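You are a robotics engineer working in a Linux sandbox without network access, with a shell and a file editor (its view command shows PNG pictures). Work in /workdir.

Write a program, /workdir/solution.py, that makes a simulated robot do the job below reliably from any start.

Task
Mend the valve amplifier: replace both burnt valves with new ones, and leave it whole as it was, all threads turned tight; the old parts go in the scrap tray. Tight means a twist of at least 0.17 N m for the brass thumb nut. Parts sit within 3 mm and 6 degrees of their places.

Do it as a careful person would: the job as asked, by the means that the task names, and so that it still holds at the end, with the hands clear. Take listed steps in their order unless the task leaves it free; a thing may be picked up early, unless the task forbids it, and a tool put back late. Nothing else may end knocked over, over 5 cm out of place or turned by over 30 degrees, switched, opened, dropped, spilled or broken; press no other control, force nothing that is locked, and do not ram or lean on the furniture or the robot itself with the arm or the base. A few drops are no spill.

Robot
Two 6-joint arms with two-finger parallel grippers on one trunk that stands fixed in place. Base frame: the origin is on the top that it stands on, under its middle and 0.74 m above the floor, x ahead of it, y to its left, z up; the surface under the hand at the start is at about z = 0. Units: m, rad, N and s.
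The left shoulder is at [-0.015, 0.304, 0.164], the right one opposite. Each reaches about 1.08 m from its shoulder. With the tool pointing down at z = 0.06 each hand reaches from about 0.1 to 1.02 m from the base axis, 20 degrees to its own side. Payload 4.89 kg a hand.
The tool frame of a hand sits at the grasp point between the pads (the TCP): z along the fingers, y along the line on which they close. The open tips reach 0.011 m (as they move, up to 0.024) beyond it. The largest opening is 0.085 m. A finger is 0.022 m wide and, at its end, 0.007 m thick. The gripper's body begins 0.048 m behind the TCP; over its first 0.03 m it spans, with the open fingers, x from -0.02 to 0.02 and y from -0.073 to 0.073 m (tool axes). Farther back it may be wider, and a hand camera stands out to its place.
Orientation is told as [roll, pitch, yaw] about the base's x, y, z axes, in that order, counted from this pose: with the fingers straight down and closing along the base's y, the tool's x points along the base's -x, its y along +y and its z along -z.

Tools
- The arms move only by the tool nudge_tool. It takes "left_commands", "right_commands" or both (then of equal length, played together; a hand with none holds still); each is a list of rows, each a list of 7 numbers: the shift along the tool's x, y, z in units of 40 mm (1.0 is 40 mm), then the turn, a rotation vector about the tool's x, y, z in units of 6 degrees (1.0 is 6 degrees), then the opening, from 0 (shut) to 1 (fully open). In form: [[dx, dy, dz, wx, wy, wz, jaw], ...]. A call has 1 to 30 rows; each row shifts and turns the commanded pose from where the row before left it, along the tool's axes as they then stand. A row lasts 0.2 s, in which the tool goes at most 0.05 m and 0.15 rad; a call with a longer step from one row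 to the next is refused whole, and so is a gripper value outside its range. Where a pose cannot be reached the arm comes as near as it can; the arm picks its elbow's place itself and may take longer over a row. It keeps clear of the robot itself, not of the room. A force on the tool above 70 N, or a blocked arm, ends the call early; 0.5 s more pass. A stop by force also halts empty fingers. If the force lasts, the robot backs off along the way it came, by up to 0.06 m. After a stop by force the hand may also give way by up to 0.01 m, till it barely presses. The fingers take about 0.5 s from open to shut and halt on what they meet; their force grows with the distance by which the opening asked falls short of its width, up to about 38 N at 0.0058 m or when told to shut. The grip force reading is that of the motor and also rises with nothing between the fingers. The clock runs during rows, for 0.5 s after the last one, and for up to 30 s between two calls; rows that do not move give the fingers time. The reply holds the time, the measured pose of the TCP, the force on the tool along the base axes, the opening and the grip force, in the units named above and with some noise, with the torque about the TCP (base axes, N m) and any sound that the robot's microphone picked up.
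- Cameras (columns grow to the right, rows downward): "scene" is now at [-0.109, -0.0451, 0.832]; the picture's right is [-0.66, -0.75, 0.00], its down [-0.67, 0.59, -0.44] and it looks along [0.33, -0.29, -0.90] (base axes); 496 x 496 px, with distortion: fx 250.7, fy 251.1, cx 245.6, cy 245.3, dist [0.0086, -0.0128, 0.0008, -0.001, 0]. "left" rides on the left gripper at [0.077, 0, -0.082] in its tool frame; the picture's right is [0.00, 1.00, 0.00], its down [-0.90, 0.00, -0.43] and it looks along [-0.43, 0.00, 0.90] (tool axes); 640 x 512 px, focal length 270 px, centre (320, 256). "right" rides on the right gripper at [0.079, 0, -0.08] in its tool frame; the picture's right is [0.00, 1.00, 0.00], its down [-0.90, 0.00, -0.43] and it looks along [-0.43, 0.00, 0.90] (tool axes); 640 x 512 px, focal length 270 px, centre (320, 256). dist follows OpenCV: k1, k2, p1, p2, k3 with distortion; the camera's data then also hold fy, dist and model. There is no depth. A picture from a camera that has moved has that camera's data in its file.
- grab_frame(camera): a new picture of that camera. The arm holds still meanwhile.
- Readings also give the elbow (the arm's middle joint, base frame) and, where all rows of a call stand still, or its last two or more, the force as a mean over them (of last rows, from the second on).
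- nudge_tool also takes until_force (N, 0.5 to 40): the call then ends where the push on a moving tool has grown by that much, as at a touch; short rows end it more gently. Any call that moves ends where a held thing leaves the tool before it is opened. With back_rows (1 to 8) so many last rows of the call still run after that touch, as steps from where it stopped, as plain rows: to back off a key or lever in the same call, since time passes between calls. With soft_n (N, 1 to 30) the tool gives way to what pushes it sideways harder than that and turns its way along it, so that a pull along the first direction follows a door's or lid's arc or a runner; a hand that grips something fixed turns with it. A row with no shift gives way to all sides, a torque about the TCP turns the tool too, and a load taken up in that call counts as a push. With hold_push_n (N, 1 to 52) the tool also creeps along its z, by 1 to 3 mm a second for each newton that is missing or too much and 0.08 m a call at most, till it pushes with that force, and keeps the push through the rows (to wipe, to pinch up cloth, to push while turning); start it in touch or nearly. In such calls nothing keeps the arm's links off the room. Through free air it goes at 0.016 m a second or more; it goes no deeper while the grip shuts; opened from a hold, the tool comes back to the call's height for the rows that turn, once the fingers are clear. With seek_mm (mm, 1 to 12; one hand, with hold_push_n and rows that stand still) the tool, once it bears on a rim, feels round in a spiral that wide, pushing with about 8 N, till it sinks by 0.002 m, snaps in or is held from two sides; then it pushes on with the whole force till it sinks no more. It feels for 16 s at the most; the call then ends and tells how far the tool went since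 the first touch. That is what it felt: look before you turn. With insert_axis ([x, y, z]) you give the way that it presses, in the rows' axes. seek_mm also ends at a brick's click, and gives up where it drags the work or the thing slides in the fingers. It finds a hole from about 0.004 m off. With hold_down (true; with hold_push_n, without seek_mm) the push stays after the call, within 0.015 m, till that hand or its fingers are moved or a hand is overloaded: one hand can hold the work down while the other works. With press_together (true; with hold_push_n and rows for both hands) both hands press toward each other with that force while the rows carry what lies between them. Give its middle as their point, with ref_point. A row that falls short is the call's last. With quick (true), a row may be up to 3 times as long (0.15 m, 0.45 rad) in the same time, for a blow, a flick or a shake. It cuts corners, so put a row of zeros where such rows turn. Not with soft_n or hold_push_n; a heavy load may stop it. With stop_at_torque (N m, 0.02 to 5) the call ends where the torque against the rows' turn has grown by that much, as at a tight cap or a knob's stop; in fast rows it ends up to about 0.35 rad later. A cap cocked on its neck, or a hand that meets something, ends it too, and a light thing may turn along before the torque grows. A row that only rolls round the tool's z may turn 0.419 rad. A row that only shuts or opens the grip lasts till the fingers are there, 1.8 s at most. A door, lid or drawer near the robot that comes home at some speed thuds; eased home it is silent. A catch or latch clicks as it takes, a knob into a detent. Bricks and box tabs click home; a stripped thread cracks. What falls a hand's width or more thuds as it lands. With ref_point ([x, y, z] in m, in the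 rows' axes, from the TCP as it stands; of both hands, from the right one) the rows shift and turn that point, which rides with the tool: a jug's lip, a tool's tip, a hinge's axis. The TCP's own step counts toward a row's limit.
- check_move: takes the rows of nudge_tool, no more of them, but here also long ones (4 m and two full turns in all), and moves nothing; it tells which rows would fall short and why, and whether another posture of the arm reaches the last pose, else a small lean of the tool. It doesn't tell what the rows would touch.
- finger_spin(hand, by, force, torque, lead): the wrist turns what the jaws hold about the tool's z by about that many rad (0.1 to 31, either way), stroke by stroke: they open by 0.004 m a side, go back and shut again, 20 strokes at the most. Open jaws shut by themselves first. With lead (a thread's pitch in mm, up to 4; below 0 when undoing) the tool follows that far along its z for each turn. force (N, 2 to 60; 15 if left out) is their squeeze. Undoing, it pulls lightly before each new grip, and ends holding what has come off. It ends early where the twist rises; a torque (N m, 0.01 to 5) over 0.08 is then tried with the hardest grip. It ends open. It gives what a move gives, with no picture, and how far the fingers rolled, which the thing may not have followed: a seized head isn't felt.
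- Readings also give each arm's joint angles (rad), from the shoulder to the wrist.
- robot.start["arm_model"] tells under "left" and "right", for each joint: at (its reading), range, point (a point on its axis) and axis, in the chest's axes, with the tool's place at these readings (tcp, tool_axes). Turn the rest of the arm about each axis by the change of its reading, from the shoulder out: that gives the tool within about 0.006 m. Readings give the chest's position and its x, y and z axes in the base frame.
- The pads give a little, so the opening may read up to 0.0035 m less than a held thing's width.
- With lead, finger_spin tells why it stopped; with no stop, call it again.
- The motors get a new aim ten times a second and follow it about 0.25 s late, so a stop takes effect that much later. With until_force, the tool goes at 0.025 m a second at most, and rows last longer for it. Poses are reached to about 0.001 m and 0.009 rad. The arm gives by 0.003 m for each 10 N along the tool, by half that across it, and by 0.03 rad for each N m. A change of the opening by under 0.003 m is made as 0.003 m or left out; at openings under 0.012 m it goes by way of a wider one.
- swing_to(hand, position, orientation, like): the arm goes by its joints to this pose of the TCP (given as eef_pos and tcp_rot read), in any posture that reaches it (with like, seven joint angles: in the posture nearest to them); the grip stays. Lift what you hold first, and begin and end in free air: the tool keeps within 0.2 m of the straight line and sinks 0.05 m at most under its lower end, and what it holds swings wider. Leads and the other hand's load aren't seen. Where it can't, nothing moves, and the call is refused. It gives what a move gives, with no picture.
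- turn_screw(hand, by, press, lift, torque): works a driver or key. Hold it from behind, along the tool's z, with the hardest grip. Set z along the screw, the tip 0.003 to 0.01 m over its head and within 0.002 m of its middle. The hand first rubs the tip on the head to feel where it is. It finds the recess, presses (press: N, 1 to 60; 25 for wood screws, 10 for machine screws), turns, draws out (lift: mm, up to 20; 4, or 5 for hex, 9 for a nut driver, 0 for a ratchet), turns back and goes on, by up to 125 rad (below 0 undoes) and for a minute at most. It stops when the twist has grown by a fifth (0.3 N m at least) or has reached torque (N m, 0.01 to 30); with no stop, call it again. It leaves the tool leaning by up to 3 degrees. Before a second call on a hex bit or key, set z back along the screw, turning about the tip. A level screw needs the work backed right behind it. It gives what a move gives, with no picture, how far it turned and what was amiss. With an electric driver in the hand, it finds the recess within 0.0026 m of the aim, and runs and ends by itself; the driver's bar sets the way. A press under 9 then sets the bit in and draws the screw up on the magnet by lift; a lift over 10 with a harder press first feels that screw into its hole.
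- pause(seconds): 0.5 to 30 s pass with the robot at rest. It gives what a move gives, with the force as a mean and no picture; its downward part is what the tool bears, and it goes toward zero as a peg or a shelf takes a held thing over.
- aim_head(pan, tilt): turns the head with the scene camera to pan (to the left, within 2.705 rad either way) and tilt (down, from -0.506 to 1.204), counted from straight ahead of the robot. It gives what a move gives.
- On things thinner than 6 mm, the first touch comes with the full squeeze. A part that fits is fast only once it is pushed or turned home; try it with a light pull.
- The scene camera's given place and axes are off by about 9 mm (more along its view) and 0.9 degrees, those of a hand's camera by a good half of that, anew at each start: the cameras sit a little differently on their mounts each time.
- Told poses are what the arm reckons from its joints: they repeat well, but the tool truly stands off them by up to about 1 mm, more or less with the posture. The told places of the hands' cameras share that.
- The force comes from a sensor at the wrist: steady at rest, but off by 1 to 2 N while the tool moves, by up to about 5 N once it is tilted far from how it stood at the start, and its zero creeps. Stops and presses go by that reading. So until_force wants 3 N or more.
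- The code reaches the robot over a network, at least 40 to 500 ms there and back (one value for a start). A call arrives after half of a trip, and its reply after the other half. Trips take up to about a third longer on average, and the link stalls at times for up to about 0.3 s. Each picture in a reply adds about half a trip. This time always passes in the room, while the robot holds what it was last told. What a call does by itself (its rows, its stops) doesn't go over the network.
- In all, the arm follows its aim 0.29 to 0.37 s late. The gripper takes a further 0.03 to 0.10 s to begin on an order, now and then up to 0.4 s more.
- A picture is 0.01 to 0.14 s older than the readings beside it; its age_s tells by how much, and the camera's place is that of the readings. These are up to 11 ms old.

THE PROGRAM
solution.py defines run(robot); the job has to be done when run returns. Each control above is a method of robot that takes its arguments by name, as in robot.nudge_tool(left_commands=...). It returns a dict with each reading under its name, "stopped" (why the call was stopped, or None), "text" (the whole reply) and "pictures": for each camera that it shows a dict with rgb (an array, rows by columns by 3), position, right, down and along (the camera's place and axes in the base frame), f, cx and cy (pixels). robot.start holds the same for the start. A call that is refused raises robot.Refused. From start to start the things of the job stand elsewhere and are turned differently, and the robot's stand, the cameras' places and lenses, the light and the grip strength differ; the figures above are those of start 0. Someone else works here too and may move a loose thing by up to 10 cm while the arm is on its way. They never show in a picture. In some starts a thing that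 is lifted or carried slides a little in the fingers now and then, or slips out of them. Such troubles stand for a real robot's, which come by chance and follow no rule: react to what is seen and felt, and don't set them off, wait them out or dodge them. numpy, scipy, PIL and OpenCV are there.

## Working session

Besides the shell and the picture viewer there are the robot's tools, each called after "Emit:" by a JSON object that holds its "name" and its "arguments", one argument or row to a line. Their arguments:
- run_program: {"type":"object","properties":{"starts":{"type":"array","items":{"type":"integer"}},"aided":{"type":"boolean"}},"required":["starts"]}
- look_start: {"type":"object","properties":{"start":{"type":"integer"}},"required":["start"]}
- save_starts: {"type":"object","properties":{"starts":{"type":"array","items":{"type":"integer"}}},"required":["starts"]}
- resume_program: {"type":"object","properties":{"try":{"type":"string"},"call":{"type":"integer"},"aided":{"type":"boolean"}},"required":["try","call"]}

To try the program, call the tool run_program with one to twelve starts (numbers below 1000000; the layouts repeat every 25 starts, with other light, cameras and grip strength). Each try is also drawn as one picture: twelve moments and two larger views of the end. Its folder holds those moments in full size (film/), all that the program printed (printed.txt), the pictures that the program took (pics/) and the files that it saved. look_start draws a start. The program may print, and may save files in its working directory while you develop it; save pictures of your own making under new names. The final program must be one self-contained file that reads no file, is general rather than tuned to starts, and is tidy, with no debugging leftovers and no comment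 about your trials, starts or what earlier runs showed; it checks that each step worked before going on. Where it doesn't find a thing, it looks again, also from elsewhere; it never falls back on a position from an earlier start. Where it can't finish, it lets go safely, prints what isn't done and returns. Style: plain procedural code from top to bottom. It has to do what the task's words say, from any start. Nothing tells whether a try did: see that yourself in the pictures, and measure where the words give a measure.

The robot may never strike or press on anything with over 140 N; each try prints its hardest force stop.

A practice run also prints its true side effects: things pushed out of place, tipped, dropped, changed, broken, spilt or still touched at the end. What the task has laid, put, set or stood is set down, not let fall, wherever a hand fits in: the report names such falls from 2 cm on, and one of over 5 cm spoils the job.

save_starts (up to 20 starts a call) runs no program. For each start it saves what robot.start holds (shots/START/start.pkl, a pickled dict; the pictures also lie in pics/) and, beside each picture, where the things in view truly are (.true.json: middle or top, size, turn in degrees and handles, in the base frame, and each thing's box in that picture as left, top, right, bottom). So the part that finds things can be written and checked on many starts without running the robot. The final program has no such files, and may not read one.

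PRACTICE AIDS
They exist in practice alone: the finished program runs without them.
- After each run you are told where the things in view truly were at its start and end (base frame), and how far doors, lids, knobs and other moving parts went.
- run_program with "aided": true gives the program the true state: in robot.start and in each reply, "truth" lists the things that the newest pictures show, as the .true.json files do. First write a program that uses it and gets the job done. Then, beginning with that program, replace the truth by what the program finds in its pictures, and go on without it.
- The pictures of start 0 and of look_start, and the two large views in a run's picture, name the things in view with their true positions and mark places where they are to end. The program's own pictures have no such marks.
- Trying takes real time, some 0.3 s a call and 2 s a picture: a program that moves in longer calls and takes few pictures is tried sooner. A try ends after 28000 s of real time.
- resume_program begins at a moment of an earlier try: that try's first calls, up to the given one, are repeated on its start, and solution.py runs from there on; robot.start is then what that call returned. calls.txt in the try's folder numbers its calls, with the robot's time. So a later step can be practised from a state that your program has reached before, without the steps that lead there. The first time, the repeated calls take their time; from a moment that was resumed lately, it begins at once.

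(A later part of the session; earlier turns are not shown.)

```bash
cd /workdir && cat src/e_things.py src/f_find.py
```

```text
# ---------------------------------------------------------------- the things of the job
#
# A kind of thing has boxes that contain it, a colour pattern to find it by (with the step and the
# least likeness of that search), its edges for an eye, and the width and height at which the jaws
# take it. Its frame lies under its middle, with x along its length; a valve's frame lies at the
# tips of its pins, with z along the valve.

WOOD, RED, BLACK, GREY = (182, 135, 70), (105, 65, 55), (62, 57, 50), (140, 130, 115)
BRASS, YELLOW, BLUE, GREEN = (215, 160, 45), (150, 120, 50), (85, 100, 135), (75, 125, 65)
BROWN, WHITE, SOOT, ORANGE = (85, 48, 20), (170, 155, 135), (42, 36, 32), (182, 108, 58)
DARKER, LIGHTER, GOLDEN, GREYER, EITHER = (-0.8, -1, -0.4), (1, 1, 1), (1, 0.7, 0), (-1, -0.2, 0.6), (0, 0, 0)
STUDS, SOCKETS = (-0.078, 0.078), (-0.044, 0.0, 0.044)
UPRIGHT = {"rest": np.eye(4), "freedom": (0.005, 0.005, 0, 0, 0, 0.05), "period": np.pi, "least": 0.45, "share": 0.5}

AMPLIFIER_EDGES = np.vstack(
    [rectangle(x - 0.0145, x + 0.0145, 0.065, 0.1124, 0.1065, LIGHTER, 0.004) for x in (-0.065, 0.065)]
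    + [rectangle(-0.0855, 0.0855, -0.046, -0.0302, 0.055, (0.5, 1, -0.2), 0.007),
       rectangle(-0.1196, 0.1196, -0.0496, 0.1196, 0.054, DARKER, 0.012),
       circle(0, 0.091, 0.0945, 0.0117, (-0.6, 0.2, 1), 12)])
CLOSED_EDGES = np.vstack([AMPLIFIER_EDGES, rectangle(-0.095, 0.095, -0.027, 0.027, 0.159, DARKER, 0.01)]
                         + [circle(x, 0, 0.172, 0.0121, GOLDEN, 20) for x in STUDS])
AMPLIFIER = {
    **UPRIGHT,
    "boxes": [box(-0.119, 0.119, -0.049, 0.119, 0, 0.053), box(0.07, 0.1, -0.065, -0.049, 0.01, 0.042),
              box(-0.1, -0.03, 0.066, 0.112, 0.05, 0.105), box(0.03, 0.1, 0.066, 0.112, 0.05, 0.105),
              box(-0.011, 0.011, 0.08, 0.102, 0.05, 0.094)]
    + [box(x - 0.005, x + 0.005, -0.005, 0.005, 0.05, 0.171) for x in STUDS],
    "patterns": [patch((-0.111, 0.111), (-0.035, 0.0, 0.04, 0.08, 0.11), 0.055, RED)
    + patch((-0.08, -0.04, 0.0, 0.04, 0.08), 0.052, 0.055, RED)
    + patch((-0.07, -0.035, 0.0, 0.035, 0.07), -0.038, 0.055, YELLOW)
    + patch((-0.065, 0.065), (0.074, 0.089, 0.104), 0.106, GREY)
    + patch((-0.09, -0.04, 0.04, 0.09), (0.078, 0.1), 0.104, BLACK)
    + patch((-0.004, 0.004), (0.087, 0.095), 0.095, BLUE)
    + patch((-0.132, 0.132), (-0.03, 0.03, 0.09), 0.054, WOOD)
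    + patch((-0.09, -0.02, 0.05), (-0.062, 0.14), 0.054, WOOD)],
    "edges": lambda eye: AMPLIFIER_EDGES, "step": 0.012, "period": 2 * np.pi, "least": 0.3, "width": 0.07}
CLOSED_PATTERN = (AMPLIFIER["patterns"][0] + patch((-0.055, -0.02, 0.02, 0.055), (-0.016, 0.016), 0.159, BLACK)
                  + patch((-0.084, -0.072, 0.072, 0.084), (-0.005, 0.005), 0.172, BRASS))

CAGE = {
    **UPRIGHT,
    "boxes": [box(-0.095, 0.095, -0.027, 0.027, 0, 0.104), box(-0.025, 0.025, -0.006, 0.006, 0.104, 0.124)],
    "patterns": [patch((-0.088, -0.06, -0.03, 0.03, 0.06, 0.088), (-0.02, 0.02), 0.104, BLACK)
    + patch((-0.085, -0.03, 0.03, 0.085), (-0.036, 0.036), 0.104, WOOD)
    + patch((-0.104, 0.104), (-0.015, 0.015), 0.104, WOOD)],
    "edges": lambda eye: rectangle(-0.095, 0.095, -0.027, 0.027, 0.104, (-1, -0.4, -0.2), 0.004),
    "step": 0.008, "width": 0.012, "grip": 0.131}

BAR = {
    **UPRIGHT,
    "boxes": [box(-0.088, 0.088, -0.01, 0.01, 0, 0.012)],
    "patterns": [patch((-0.085, -0.068, -0.035, 0.0, 0.035, 0.068, 0.085), (-0.006, 0.006), 0.012, ORANGE)
    + patch((-0.08, -0.04, 0.0, 0.04, 0.08), (-0.018, 0.018), 0.006, WOOD)
    + patch((-0.096, 0.096), (-0.005, 0.005), 0.006, WOOD)],
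    "edges": lambda eye: np.vstack([rectangle(-0.088, 0.088, -0.01, 0.01, 0.012, EITHER, 0.004)]
                                   + [circle(x, 0, 0.012, 0.004, (-1, -0.4, 0), 16) for x in STUDS]),
    "step": 0.006, "width": 0.02, "grip": 0.026}


def nut_pattern(top, hole, around):
    return ring(0, 0, 0.013, 0.009, top, 12) + ring(0, 0, 0.013, 0.001, hole, 4) + ring(0, 0, 0.008, 0.019, around, 12)


NUT = {
    **UPRIGHT,
    "boxes": [box(-0.012, 0.012, -0.012, 0.012, 0, 0.013)],
    "patterns": [nut_pattern(BRASS, BROWN, WOOD), nut_pattern((55, 35, 5), (20, 6, 0), (110, 75, 35))],
    "edges": lambda eye: np.vstack([circle(0, 0, 0.013, 0.0121, EITHER, 28), circle(0, 0, 0.013, 0.003, DARKER, 16)]),
    "freedom": (0.005, 0.005, 0, 0, 0, 0), "step": 0.003, "period": 0, "share": 0.65, "width": 0.025, "grip": 0.027}

TRAY = {
    **UPRIGHT,
    "boxes": [box(-0.055, 0.055, -0.075, 0.075, 0, 0.004)]
    + [box(x - 0.002, x + 0.002, -0.075, 0.075, 0, 0.032) for x in (-0.053, 0.053)]
    + [box(-0.055, 0.055, y - 0.002, y + 0.002, 0, 0.032) for y in (-0.073, 0.073)],
    "patterns": [patch((-0.048, 0.048), np.linspace(-0.068, 0.068, 5), 0.03, GREEN)
    + patch((-0.025, 0.025), (-0.068, -0.03, 0.03, 0.068), 0.03, GREEN)
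    + patch((-0.064, 0.064), (-0.06, -0.02, 0.02, 0.06), 0.026, WOOD)
    + patch((-0.035, 0.0, 0.035), (-0.084, 0.084), 0.026, WOOD)],
    "edges": lambda eye: rectangle(-0.0548, 0.0548, -0.0748, 0.0748, 0.032, (-1, 0.3, 0), 0.007),
    "step": 0.01, "least": 0.55, "share": 0.55}

HOLDER = {
    **UPRIGHT,
    "boxes": [box(-0.03, 0.03, -0.07, 0.07, 0, 0.022)],
    "patterns": [[row for y in (-0.035, 0.035) for row in patch((-0.005, 0.005), (y - 0.005, y + 0.005), 0.022, BROWN)
                + patch((-0.017, 0.017), (y - 0.012, y, y + 0.012), 0.022, WOOD) + patch(0, (y - 0.017, y + 0.017), 0.022, WOOD)]],
    "edges": lambda eye: np.vstack([rectangle(-0.03, 0.03, -0.07, 0.07, 0.022, EITHER, 0.01)]
                                   + [circle(0, y, 0.022, 0.011, DARKER, 24) for y in (-0.035, 0.035)]),
    "step": 0.006, "least": 0.6, "share": 0.8}

LEAFLET_PATTERN = (patch(0, np.linspace(-0.195, 0.195, 9), 0.008, BROWN) + patch(0, np.linspace(-0.195, 0.195, 5), 0.085, BROWN)
                   + patch(-0.008, np.linspace(-0.195, 0.195, 9), 0, WOOD) + patch(0.012, np.linspace(-0.195, 0.195, 5), 0.115, WHITE))


def valve_edges(eye):
    """The outline of a valve's base, anode and dome. Seen from the top, the glass mirrors and hides what is in it."""
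    out = np.hypot(*eye[:2])
    slant = np.arctan2(out, eye[2] - 0.0685)
    rim = circle(0, 0, 0.0145, 0.0161, GREYER, 48)
    near = rim[:, 0] > 0.016 ** 2 / out
    edges = [rim[near] if eye[2] > 0.014 else rim[~near] * [1, 1, 1, -1, -1, -1, 1, 1, 1]]
    dome = circle(0, 0, 0.0015, 0.0141, EITHER, 40) if slant < 0.85 else circle(0, 0, 0.001, 0.0125, GREYER, 32)
    dome = edges_at(frame((0, 0, 0.0685), (0, slant, 0)), dome)
    edges.append(dome[dome[:, 2] > 0.068])
    for radius, low, high, count in [(0.0159, 0.014, 0.031, 9), (0.0102, 0.039, 0.06, 9), (0.0125, 0.062, 0.069, 4)]:
        if out > 0.04 and (slant > 0.85 or radius > 0.015):
            x, y = radius ** 2 / out, radius * np.sqrt(1 - (radius / out) ** 2)
            edges += [edge((x, y, low), (x, y, high), count, GREYER), edge((x, -y, high), (x, -y, low), count, GREYER)]
    return edges_at(flat(0, 0, 0, np.arctan2(eye[1], eye[0])), np.vstack(edges))


VALVE = {
    "boxes": [box(-0.007, 0.007, -0.007, 0.007, 0, 0.014), box(-0.0145, 0.0145, -0.0145, 0.0145, 0.014, 0.081)],
    "patterns": [patch((-0.024, -0.019, -0.014), (-0.012, -0.004, 0.004, 0.012), 0.017, SOOT)
    + patch((-0.002, 0.006, 0.014), (-0.005, 0.005), 0.016, BLACK) + patch((0.026, 0.032), (-0.007, 0.007), 0.016, SOOT)
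    + patch((-0.024, -0.015), (-0.021, 0.021), 0.016, WOOD) + patch((-0.004, 0.005, 0.014, 0.032), (-0.016, 0.016), 0.016, WOOD)
    + patch((-0.038, 0.046), (-0.01, 0.01), 0.016, WOOD)],
    "rest": frame((-0.041, 0, 0.0174), (0, np.radians(92.6), 0)), "freedom": (0, 0.005, 0.005, 0.1, 0, 0),
    "edges": valve_edges, "step": 0.007, "period": 2 * np.pi, "least": 0.5, "share": 0.5, "width": 0.0285, "grip": 0.07}

PINS = np.array(list(product((-0.006, 0.006), (-0.006, 0.006), [0.0016])))
PIN_EDGES = np.vstack([circle(0, 0, 0.014, 0.0153, DARKER, 48)] + [circle(*pin, 0.0017, LIGHTER, 12) for pin in PINS])

SEATS = {"cage": flat(0, 0, 0.055), "bar": flat(0, 0, 0.142),
         **{f"nut {i}": flat(x, 0, 0.159) for i, x in enumerate(STUDS)},
         **{f"valve {i}": flat(x, 0, 0.058) for i, x in enumerate(SOCKETS)}}
SPARES = ("spare 0", "spare 1")
MEETING = flat(0.33, -0.03, 0.36, -1.0) @ frame(turn=(0, np.pi / 2, 0))     # the left hand, holding a valve upright
IN_LEFT_HAND = frame((0.019, 0, 0.011), (0, -np.pi / 2, 0))
KINDS = {"amplifier": AMPLIFIER, "cage": CAGE, "bar": BAR, "nut": NUT, "tray": TRAY, "holder": HOLDER,
         "valve": VALVE, "spare": VALVE}


def kind_of(name):
    return KINDS[name.split()[0]]


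def put(name, place):
    """Note where a thing is; what is mounted on the amplifier goes with it."""
    THINGS[name] = (place, kind_of(name)["boxes"])
    if name == "amplifier":
        for part, seat in MOUNTED.items():
            put(part, place @ seat)


def put_leaflet(front):
    """The leaflets stand in a row behind the work, each a board leaning back on a block."""
    THINGS["leaflet block"] = (flat(front, 0), [box(0, 0.5, -2, 2, 0, 0.105)])
    THINGS["leaflet"] = (frame((front, 0, 0.1), (0, 0.6, 0)), [box(0, 0.3, -2, 2, 0, 0.33)])


def place_of(name):
    return THINGS[name][0]


def model_of(name):
    """What a thing's fit needs: its edges, the boxes that hide them, its own and other things', and a pivot."""
    kind, parts = kind_of(name), MOUNTED if name == "amplifier" else {}
    boxes = kind["boxes"] + [bounds + seat[:3, 3] for part, seat in parts.items() for bounds in kind_of(part)["boxes"]]
    others = [thing for other, thing in THINGS.items() if other != name and other not in parts]
    if STATE["held"] and STATE["held"]["name"] != name:
        others.append((measured() @ STATE["held"]["grip"], kind_of(STATE["held"]["name"])["boxes"]))
    return {"edges": kind["edges"], "boxes": [] if kind is VALVE else boxes, "others": others,
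            "pivot": frame((0, 0, 0.045 if kind is VALVE else 0))}


def hold(name, grip):
    """Note that a thing is in the right hand, at this frame in the tool's frame."""
    THINGS.pop(name, None)
    MOUNTED.pop(name, None)
    balls = balls_of(kind_of(name)["boxes"])
    STATE["held"] = {"name": name, "grip": grip, "balls": np.c_[apply(grip, balls[:, :3]), balls[:, 3]]}


# ---------------------------------------------------------------- finding the things

def look():
    play([STATE["tool"]] * 2)
    return view_of(STATE["robot"].grab_frame(camera="right")["pictures"]["right"], True)


def shows(tool, point, others):
    """Whether the camera would see a point from this tool frame."""
    joints, camera = joints_for(tool), tool @ CAMERA_MOUNT
    x, y, depth = apply(inverse(camera), point)
    if joints is None or abs(x) > 0.8 * depth or not -0.7 * depth < y < 0.15 * depth:
        return False
    _, centres, radii, link = arm_balls(joints)
    sight = np.linspace(camera[:3, 3], point, 20)
    blocked = np.linalg.norm(sight[:, None] - centres[0, link < 5], axis=2) < radii[link < 5] + 0.01
    return not blocked.any() and not any(behind(sight[0], sight[-1:], *thing)[0] for thing in others)


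def views_of(point, height, others=()):
    """Look at a point from one side after another, from about this height above it."""
    bearing = np.arctan2(*(point[:2] - FOOT)[::-1])
    for yaw in bearing + np.array([0, -1.4, 1.4, -2.6, 2.6]):
        for out, up, lean in ((0, 0, 0), (0.06, 0, 0), (0, 0.06, 0), (0.11, 0.06, 0), (-0.06, 0.06, 0), (0, 0, -0.4), (0, 0, 0.4)):
            x, y, z = point + [out * np.cos(bearing), out * np.sin(bearing), 0]
            tool = backed(from_above(x, y, z, yaw, lean), height + up) @ frame((-0.02, 0, 0))
            if shows(tool, point, others) and travel(tool):
                yield look()
                break


def matches(name, view, around, spread, wanted=3):
    """Where a picture shows something like this thing near a frame, as (likeness, frame)."""
    kind = kind_of(name)
    ground = around @ inverse(kind["rest"])
    x, y = ground[:2, 3]
    yaws = yaw_of(ground) + np.arange(-kind["period"] / 2, kind["period"] / 2 + 1e-3, 0.17)
    view, area = without(view, model_of(name)["others"]), (x - spread, x + spread, y - spread, y + spread)
    found = [match for pattern in kind["patterns"] for match in search(view, pattern, area, kind["step"], yaws, wanted)]
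    return [(score, place @ kind["rest"]) for score, place in sorted(found, key=lambda match: -match[0]) if score > kind["least"]]


def measure(name, view, *places, freedom=None):
    """Fit a thing's edges near the best of these frames. Where they are found, its place is noted."""
    kind, model = kind_of(name), model_of(name)
    freedom = np.array(freedom or kind["freedom"])
    scans = [(*scan(view, model, place, 1.8 * freedom), place) for place in places]
    fits = [(score, *fit([view], model, place, freedom, change))
            for score, change, place in sorted(scans, key=lambda item: -item[0])[:3]]
    _, place, share = max(fits, key=lambda item: item[0] + item[2], default=(0, None, 0))
    if share > kind["share"]:
        put(name, place)
    return share > kind["share"]


def locate(name, view, spread=0.02):
    """Find a thing in a picture, near its last place."""
    if name == "amplifier" and measure(name, view, place_of(name)):
        return True
    places = [place for _, place in matches(name, view, place_of(name), spread)]
    if kind_of(name) is VALVE:
        places += [place @ inverse(VALVE["rest"]) @ flat(0.01, 0, 0, np.pi) @ VALVE["rest"] for place in places]
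    return measure(name, view, *places)


def find(name):
    """Look for a thing that is not where it was, farther and farther around."""
    point = apply(place_of(name), np.mean(kind_of(name)["boxes"][0], axis=0))
    for height, spread in ((0.2, 0.13), (0.3, 0.16), (0.4, 0.3)):
        for view in views_of(point, height):
            if locate(name, view, spread):
                return
    raise Trouble(f"the {name} is not to be found")


def measure_held(view):
    """See how the thing in the hand really sits."""
    name, grip = STATE["held"]["name"], STATE["held"]["grip"]
    model, place = {**model_of(name), "pivot": inverse(grip) @ frame((0, 0, 0.012))}, measured() @ grip
    _, change = scan(view, model, place, (0.006, 0, 0.01, 0, 0.1, 0))
    place, share = fit([view], model, place, (0.002, 0.0005, 0.003, 0.02, 0.03, 0.02), change)
    if share > 0.5:
        hold(name, inverse(measured()) @ place)


def measure_pins(place, view):
    """The frame of a valve whose pins face the camera, with x and y along their square; None if they are not seen."""
    busy = cv2.GaussianBlur(cv2.morphologyEx(view["rgb"][..., 1], cv2.MORPH_GRADIENT, np.ones((5, 5))), (0, 0), 2)
    shifts = np.linspace(-0.005, 0.005, 15)
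    places = [place @ flat(x, y, 0, roll) for x, y, roll in product(shifts, shifts, np.radians(np.arange(-45, 45, 4)))]
    scores = sample(busy, project(view, np.array([apply(place, PINS) for place in places]))).prod(1)
    model = {"edges": lambda eye: PIN_EDGES, "boxes": [], "others": [], "pivot": np.eye(4)}
    place, share = fit([view], model, places[scores.argmax()], (0.001, 0.001, 0.003, 0.05, 0.05, 0.05), reaches=(5, 4, 3, 3, 2, 2))
    return place if share > 0.6 else None


def views_around():
    """Pictures from the start, then from higher up and from the head, without swinging the shoulder."""
    robot = STATE["robot"]
    yield STATE["first view"]
    heading = reading("joint angles")[0]
    for out, yaw in ((0.3, 0), (0.3, -1.3), (0.3, 1.3), (0.42, 0), (0.2, 0)):
        x, y, _ = apply(flat(*FOOT, 0, heading), (out, 0.134, 0))
        if travel(from_above(x, y, 0.46, yaw)):
            yield look()
    for pan in (-0.4, -1.0):
        STATE["reply"] = robot.aim_head(pan=pan, tilt=1.05)
        yield view_of(robot.grab_frame(camera="scene")["pictures"]["scene"], False)


def calibrate(place):
    """Measure the closed amplifier from all sides, and with it how the camera sits on the hand."""
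    MOUNTED.update(SEATS)
    put("amplifier", place)
    model = {**model_of("amplifier"), "edges": lambda eye: CLOSED_EDGES, "others": []}
    facing = yaw_of(place) + np.pi / 2
    high = [(0.05, 0.44, yaw, 0) for yaw in (0, 1.4, -1.4)]
    low = [(0.025, z, facing + turn, ahead) for turn, z, ahead in
           ((0, 0.25, 0.05), (1.57, 0.28, 0.05), (-1.57, 0.28, 0.05), (2.6, 0.25, 0), (-2.6, 0.25, 0))]
    views, STATE["fix"] = [], np.eye(4)
    for stations, least in ((high, 0.45), (low, 0.65)):
        for back, z, yaw, ahead in stations:
            x, y, _ = apply(place, (0, back, 0))
            if travel(from_above(x + ahead * np.cos(yaw), y + ahead * np.sin(yaw), z, yaw)):
                views.append(look())
        place, share = fit(views, model, place, (0.02, 0.02, 0, 0, 0, 0.1),
                           reaches=(14, 12, 10, 8, 6, 4, 3, 2, 2), calibrate=True)
        put("amplifier", place)
        if share < least:
            return False
    STATE["bench views"] = views[:3]
    return True


def find_amplifier():
    for _ in range(3):
        best = (0, None)
        for view in views_around():
            found = search(view, CLOSED_PATTERN, (0.1, 0.44, -0.9, 0.1), 0.012, np.radians(np.arange(-180, 180, 10)))
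            best = max([best, *found], key=lambda match: match[0])
            if best[0] > 0.72:
                break
        if best[1] is not None and calibrate(best[1]):
            return
        STATE["first view"] = look()
    raise Trouble("the amplifier is not to be found")


def survey(side):
    """Look over the bench beside the amplifier (left 1, right -1), and note what lies and stands there."""
    y = place_of("amplifier")[1, 3]
    views = list(islice(views_of(np.array([0.28, y + side * 0.24, 0]), 0.42), 2))
    STATE["bench views"] += views
    views = STATE["bench views"][:3] + views
    fronts = [match for view in views for match in search(view, LEAFLET_PATTERN, (0.4, 0.6, y - 0.2, y + 0.2), 0.006, [0.0])]
    score, front = max(fronts, key=lambda match: match[0], default=(0, None))
    if score > 0.7:
        put_leaflet(front[0, 3] - 0.002)
    for name in ("tray", "holder"):
        around = flat(0.28, y + side * 0.24)
        found = [(*match, view) for view in views if name not in THINGS for match in matches(name, view, around, 0.22, 1)]
        any(measure(name, view, place) for _, place, view in sorted(found, key=lambda match: -match[0]))
    map_bench(STATE["bench views"])
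    return views


def find_spares(views):
    """Look closely at whatever may be a new valve in these pictures, till both are known."""
    around = flat(0.28, place_of("amplifier")[1, 3] - 0.17) @ VALVE["rest"]
    found = [match for view in views for match in matches("spare", view, around, 0.24, 4)]
    tried = [place_of(name) for name in SPARES if name in THINGS]
    for _, place in sorted(found, key=lambda match: -match[0]):
        missing = [name for name in SPARES if name not in THINGS]
        middle = apply(place, (0, 0, 0.045))
        if not missing or any(np.linalg.norm(apply(other, (0, 0, 0.045)) - middle) < 0.025 for other in tried):
            continue
        tried.append(place)
        put(missing[0], place)
        if not any(locate(missing[0], view, 0.03) for view in islice(views_of(middle, 0.13, model_of(missing[0])["others"]), 2)):
            del THINGS[missing[0]]
    map_bench(STATE["bench views"])
```

```bash
cd /workdir && cat src/g_hand.py src/dev.py
```

```text
# ---------------------------------------------------------------- handling

def holding():
    """The name of what the right hand holds, or None."""
    return STATE["held"] and STATE["held"]["name"]


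def check_hold():
    if reading("finger_gap") < kind_of(holding())["width"] - 0.006:
        raise Trouble(f"the {holding()} has slipped out of the fingers")


def is_lying(name):
    return abs(place_of(name)[2, 2]) < 0.5


def wrist_turn(tool):
    joints = joints_for(tool)
    return np.pi if joints is None else abs(joints[5])


def lying_grip(along, lean, side, turn, offset=0.0, skew=0.0):
    """A grip across a lying valve. A skew one turns the valve as the jaws close."""
    depth = (0.0123 - 0.011 * abs(np.sin(lean)) - 0.027 * abs(side)) / np.cos(lean)
    point = inverse(VALVE["rest"]) @ frame((along - 0.041, 0, 0.0148))
    hand = backed(frame(turn=(0, lean, 0)) @ from_above(0, 0, 0, turn), 0.0236 - depth)
    width = 0.032 if along < 0.045 else 0.0285
    return {"tool": point @ flat(0, offset, 0, skew) @ frame(turn=(side, 0, 0)) @ hand, "held": inverse(point @ hand),
            "gap": (width + 0.022 * abs(np.sin(skew))) / np.cos(skew) + 0.011,
            "handy": along > 0.05 and lean > -0.1 and not skew}


def grips_for(name):
    """The ways to take a thing, in the order of liking, each with the tool's frame in the thing's."""
    kind = kind_of(name)
    if is_lying(name):
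        handy = [lying_grip(along, lean, side, turn, offset) for offset, side, along, lean, turn in
                 product((0, 0.0035, -0.0035), (0, 0.22, -0.22), (0.058, 0.052, 0.064), (0.15, 0, 0.35, 0.55), (0, np.pi))]
        return handy + [lying_grip(along, lean, side, turn, 0, skew) for skew, side, along, lean, turn in
                        product((0, 0.4, -0.4, 0.7, -0.7), (0, 0.22, -0.22), (0.042, 0.058, 0.022),
                                (0, -0.3, 0.3, -0.55, 0.55, -0.8, 0.8), (0, np.pi))]
    tools = [from_above(0, 0, kind["grip"], turn) for turn in (np.arange(12) * np.pi / 6 if kind is NUT else (0, np.pi))]
    return [{"tool": tool, "held": inverse(tool), "gap": kind["width"] + 0.016}
            for tool in sorted(tools, key=lambda tool: wrist_turn(place_of(name) @ tool))]


def usable_grips(name, suits=lambda grip: True):
    """The grips that leave the hand room, then those that are tight."""
    tight = []
    for grip in filter(suits, grips_for(name)):
        room = room_at(place_of(name) @ grip["tool"], grip["gap"], (name,))
        if room > (0.003 if is_lying(name) else 0.001):
            yield grip
        elif room > -0.002:
            tight.append((room, grip))
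    yield from (grip for _, grip in sorted(tight, key=lambda item: -item[0]))


def close_in(name, suits=lambda grip: True):
    """Put the open fingers round a thing, after a last look at where it is now. Returns the grip."""
    target = "amplifier" if name in MOUNTED else name
    for _ in range(5):
        before = place_of(name)
        grips = islice(usable_grips(name, suits), 5)
        grip = next((grip for grip in grips if travel(backed(before @ grip["tool"], HOVER), grip["gap"])), None)
        if grip is None:
            raise Trouble(f"the hand cannot get at the {name}")
        view = look()
        if "holder" in THINGS and box_distance(before[:3, 3], *THINGS["holder"]) < 0.1:
            locate("holder", view)
        if not locate(target, view):
            find(target)
            continue
        goal = place_of(name) @ grip["tool"]
        distance, angle = apart(before @ grip["tool"], goal)
        if distance < 0.006 and angle < 0.1 and room_at(goal, grip["gap"], (name,)) > -0.002:
            slide(backed(goal, HOVER - 0.005))
            if not slide(goal, 0.005, until_force=6):
                return grip
            slide(backed(goal, HOVER))
    raise Trouble(f"the fingers did not get round the {name}")


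def take(name, height, suits=lambda grip: True):
    """Grip a thing and lift it by this height, unless the hand has it already."""
    if holding() == name:
        return
    grip = close_in(name, suits)
    if abs(set_jaws(0) - kind_of(name)["width"] - 0.001) > 0.0055:
        set_jaws(grip["gap"])
        slide(backed(STATE["tool"], HOVER))
        raise Trouble(f"the jaws did not close on the {name}")
    hold(name, grip["held"])
    STATE["handy"] = grip.get("handy")
    rise(0.02, 0.003)
    check_hold()
    rise(height - 0.02, 0.012)
    check_hold()


def tool_for(place):
    """The tool frame that brings the held thing to this frame."""
    return place @ inverse(STATE["held"]["grip"])


def carry(place):
    """Take the held thing to a frame through free air; False where there is no way."""
    done = travel(tool_for(place))
    check_hold()
    return done


def lower(place, first=0.0):
    """Bring the held thing down on a frame, slowly from the height of its first touch on.

    Returns how far above that frame it has come to rest.
    """
    goal = tool_for(place)
    if not slide(shifted(goal, UP * (first + 0.004)), 0.005, until_force=6):
        slide(shifted(goal, UP * -0.004), 0.001, until_force=4)
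    check_hold()
    return measured()[2, 3] - goal[2, 3]


def release(place):
    """Let go of the held thing, which stays at this frame, and draw the hand back."""
    name, STATE["held"] = holding(), None
    put(name, place)
    set_jaws(kind_of(name)["width"] + 0.016)
    slide(backed(STATE["tool"], HOVER), 0.012)


def free_spots(name):
    """Frames on the bare bench where a part is out of the way of the work, best first."""
    kind = kind_of(name)
    extent = apply(kind["rest"], np.vstack([corners(bounds) for bounds in kind["boxes"]]))
    low, high = extent.min(0), extent.max(0)
    tall = high[2] > 0.05
    room, slack = STATE["unsure"].copy(), np.full(GRID.shape[:2], 0.1)
    for other, (place, boxes) in THINGS.items():
        away = box_distance(GRID + 0.01 * UP, place, boxes)
        room = np.minimum(room, away)
        if other in SPARES or other == "tray" and tall:
            slack = np.minimum(slack, away)
    if tall:
        room = np.minimum(room, np.linalg.norm(GRID[..., :2] - FOOT, axis=2) - SHOULDER_SWEEP + 0.01)
    x, y = place_of("amplifier")[:2, 3]
    spots = np.array(list(product(np.arange(0.06, 0.46, 0.01), y + np.arange(-0.4, 0.4, 0.01), np.arange(24) * np.pi / 12)))
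    outline = np.array([a + 1j * b for a in np.linspace(low[0], high[0], 9) for b in (low[1], high[1])] + [0.02j, -0.02j])
    points = spots[:, :1] + 1j * spots[:, 1:2] + np.exp(1j * spots[:, 2:]) * outline
    cells = (np.dstack([points.real, points.imag]) - GRID[0, 0, :2]) / 0.004
    room, slack = [sample(np.float32(field), cells).min(1) for field in (room, slack)]
    worth = 2 * np.minimum(room, 0.03) + slack - 0.08 * np.hypot(spots[:, 0] - x, spots[:, 1] - y)
    return [flat(*spots[i, :2], 0, spots[i, 2]) @ kind["rest"] for i in np.argsort(-worth)[:4000:3] if room[i] > 0.006]


def set_aside(name, height):
    """Take a part off the amplifier and set it down on the bench."""
    take(name, height)
    THINGS.pop("room for the " + name, None)
    again = lying_grip(0.058, 0.15, 0, 0)["tool"] if kind_of(name) is VALVE else inverse(STATE["held"]["grip"])
    spots = (spot for spot in free_spots(name)
             if min(room_at(tool, 0.045, load=load_balls()) for tool in (tool_for(spot), spot @ again)) > 0.005)
    spot = next((spot for spot in islice(spots, 8) if carry(shifted(spot, 0.04 * UP))), None)
    if spot is None:
        raise Trouble(f"there is no room to set the {name} down")
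    measure_held(look())
    if lower(spot) > 0.005:
        THINGS[f"something {len(THINGS)}"] = (spot, kind_of(name)["boxes"])
        rise(HOVER)
        raise Trouble(f"something lies where the {name} was to go")
    release(spot)


def line_up(seat, heights):
    """Bring the held thing over its seat on the amplifier, looking at both from each height."""
    for _ in range(4):
        before = place_of("amplifier")
        if not carry(shifted(before @ seat, UP * heights[0])):
            raise Trouble(f"the {holding()} cannot be brought to the amplifier")
        view = look()
        if not locate("amplifier", view):
            find("amplifier")
        elif apart(before, place_of("amplifier"))[0] < 0.006:
            break
    else:
        raise Trouble("the amplifier does not stay in sight")
    for height in heights:
        measure_held(view)
        slide(tool_for(shifted(place_of("amplifier") @ seat, UP * (height + 0.002))), 0.005, until_force=6)
        check_hold()
        if height != heights[0]:
            view = look()
            measure("amplifier", view, place_of("amplifier"))
    measure_held(view)


def seat_on(seat, first, deep):
    """Lower the held thing on its seat, trying around it, till it is less than deep above it."""
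    for x, y in ((0, 0), (0, 0), (0, 1), (0, -1), (1, 0), (-1, 0), (1, 1), (-1, -1), (1, -1), (-1, 1), (0, 2), (0, -2)):
        place = place_of("amplifier") @ seat @ flat(0.0012 * x, 0.0012 * y)
        slide(tool_for(shifted(place, UP * (first + 0.005))), 0.004)
        if lower(place, first) < deep:
            return
        slide(tool_for(shifted(place, UP * (first + 0.006))), 0.004)
        view = look()
        measure("amplifier", view, place_of("amplifier"))
        measure_held(view)
    raise Trouble(f"the {holding()} does not go into its place")


def fits_at(seat):
    """A test for grips: does the hand have room at this seat with the grip?"""
    return lambda grip: room_at(place_of("amplifier") @ seat @ grip["tool"], 0.045, list(MOUNTED)) > -0.001


def mount(name, seat):
    release(place_of("amplifier") @ seat)
    MOUNTED[name] = seat




# ---------------------------------------------------------------- DEV ONLY
import pickle, time, sys, traceback
np.set_printoptions(precision=4, suppress=True, linewidth=250)
_LOG = open('log.txt', 'w'); _N = [0, 0]
def log(*a):
    print(*a, file=_LOG, flush=True)
def brief(r, h='right'):
    ex = {k: v for k, v in r.items() if not k.startswith(('left', 'right', 'chest', 'head', 'stop')) and k not in ('text', 'pictures', 'truth', 'clock', 'arm_model') and v}
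    return f"t={r['clock']:.1f} {h[0]} p={r[h+'_eef_pos']} rpy={r[h+'_tcp_rot']} F={r[h+'_contact_force']} gap={r[h+'_finger_gap']} {(r['stopped'] or '')[:200]} {ex or ''}"
def _stack():
    f = sys._getframe(2); names = []
    while f and f.f_code.co_name not in ('run', '_run', 'mend'):
        if not f.f_code.co_name.startswith(('<', '_', 'attempt', 'play')): names.append(f.f_code.co_name)
        f = f.f_back
    return '/'.join(names[::-1])
def _state():
    return {'THINGS': dict(THINGS), 'MOUNTED': dict(MOUNTED), 'STATE': {k: v for k, v in STATE.items() if k not in ('robot', 'reply', 'dev', 'first view', 'bench views', 'clutter', 'unsure')}}
class Spy:
    def __init__(s, robot):
        s.r = robot; s.start = robot.start; s.Refused = robot.Refused
    def __getattr__(s, name):
        def call(**k):
            _N[0] += 1; where = _stack()
            try: r = getattr(s.r, name)(**k)
            except s.Refused as e:
                log(_N[0], where, name, 'REFUSED', e); raise
            if name == 'grab_frame':
                _N[1] += 1; cam = k['camera']
                d = dict(r['pictures'][cam]); d['truth'] = r.get('truth'); d.update(_state()); d['where'] = where
                d['read'] = {a: v for a, v in STATE['reply'].items() if a not in ('pictures', 'text', 'truth')}
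                pickle.dump(d, open(f'v{_N[1]:03d}_{cam}.pkl', 'wb')); log(_N[0], where, f'PICTURE v{_N[1]:03d}'); STATE['truth'] = r.get('truth')
            else:
                rows = k.get('right_commands') or k.get('left_commands') or []
                log(_N[0], where, name[:6], len(rows), {a: v for a, v in k.items() if 'commands' not in a} or '', brief(r, 'left' if 'left_commands' in k else 'right'))
                if r.get('heard') and 'pop' not in str(r['heard']): print(f"{_N[0]} {where} heard {r['heard']}"[:150])
            pickle.dump({**_state(), 'maps': {k: STATE.get(k) for k in ('clutter', 'unsure')} if name == 'grab_frame' else None}, open(f's{_N[0]:03d}.pkl', 'wb')) if name == 'grab_frame' else None
            return r
        return call
_fit = fit
def fit(views, model, place, *a, **k):
    now, share = _fit(views, model, place, *a, **k); d = inverse(place) @ now
    log('     fit', _stack(), f'share {share:.2f} n {len(STATE["dev"][1]) if "dev" in STATE else 0} moved mm', (d[:3, 3] * 1e3).round(1), 'deg', np.degrees(turn_of(d)).round(1), 'at', now[:3, 3], round(np.degrees(yaw_of(now)), 1))
    return now, share
_matches = matches
def matches(name, *a, **k):
    m = _matches(name, *a, **k); log('     matches', name, [(round(float(s), 2), p[:2, 3].round(3).tolist()) for s, p in m]); return m
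_attempt = attempt
def attempt(step, *what):
    log('==', step.__name__, what, 'cpu', round(time.process_time())); pickle.dump({**_state(), 'maps': {k: STATE.get(k) for k in ('clutter', 'unsure')}}, open(f'a{_N[0]:03d}.pkl', 'wb'))
    return _attempt(step, *what)
_recover = recover
def recover():
    log('== RECOVER', traceback.format_exc().splitlines()[-1]); _recover()
_run = run
def run(robot):
    try: _run(Spy(robot))
    except Exception:
        log(traceback.format_exc()); print('EXC', traceback.format_exc().splitlines()[-1])
    log('END cpu', round(time.process_time()))
```

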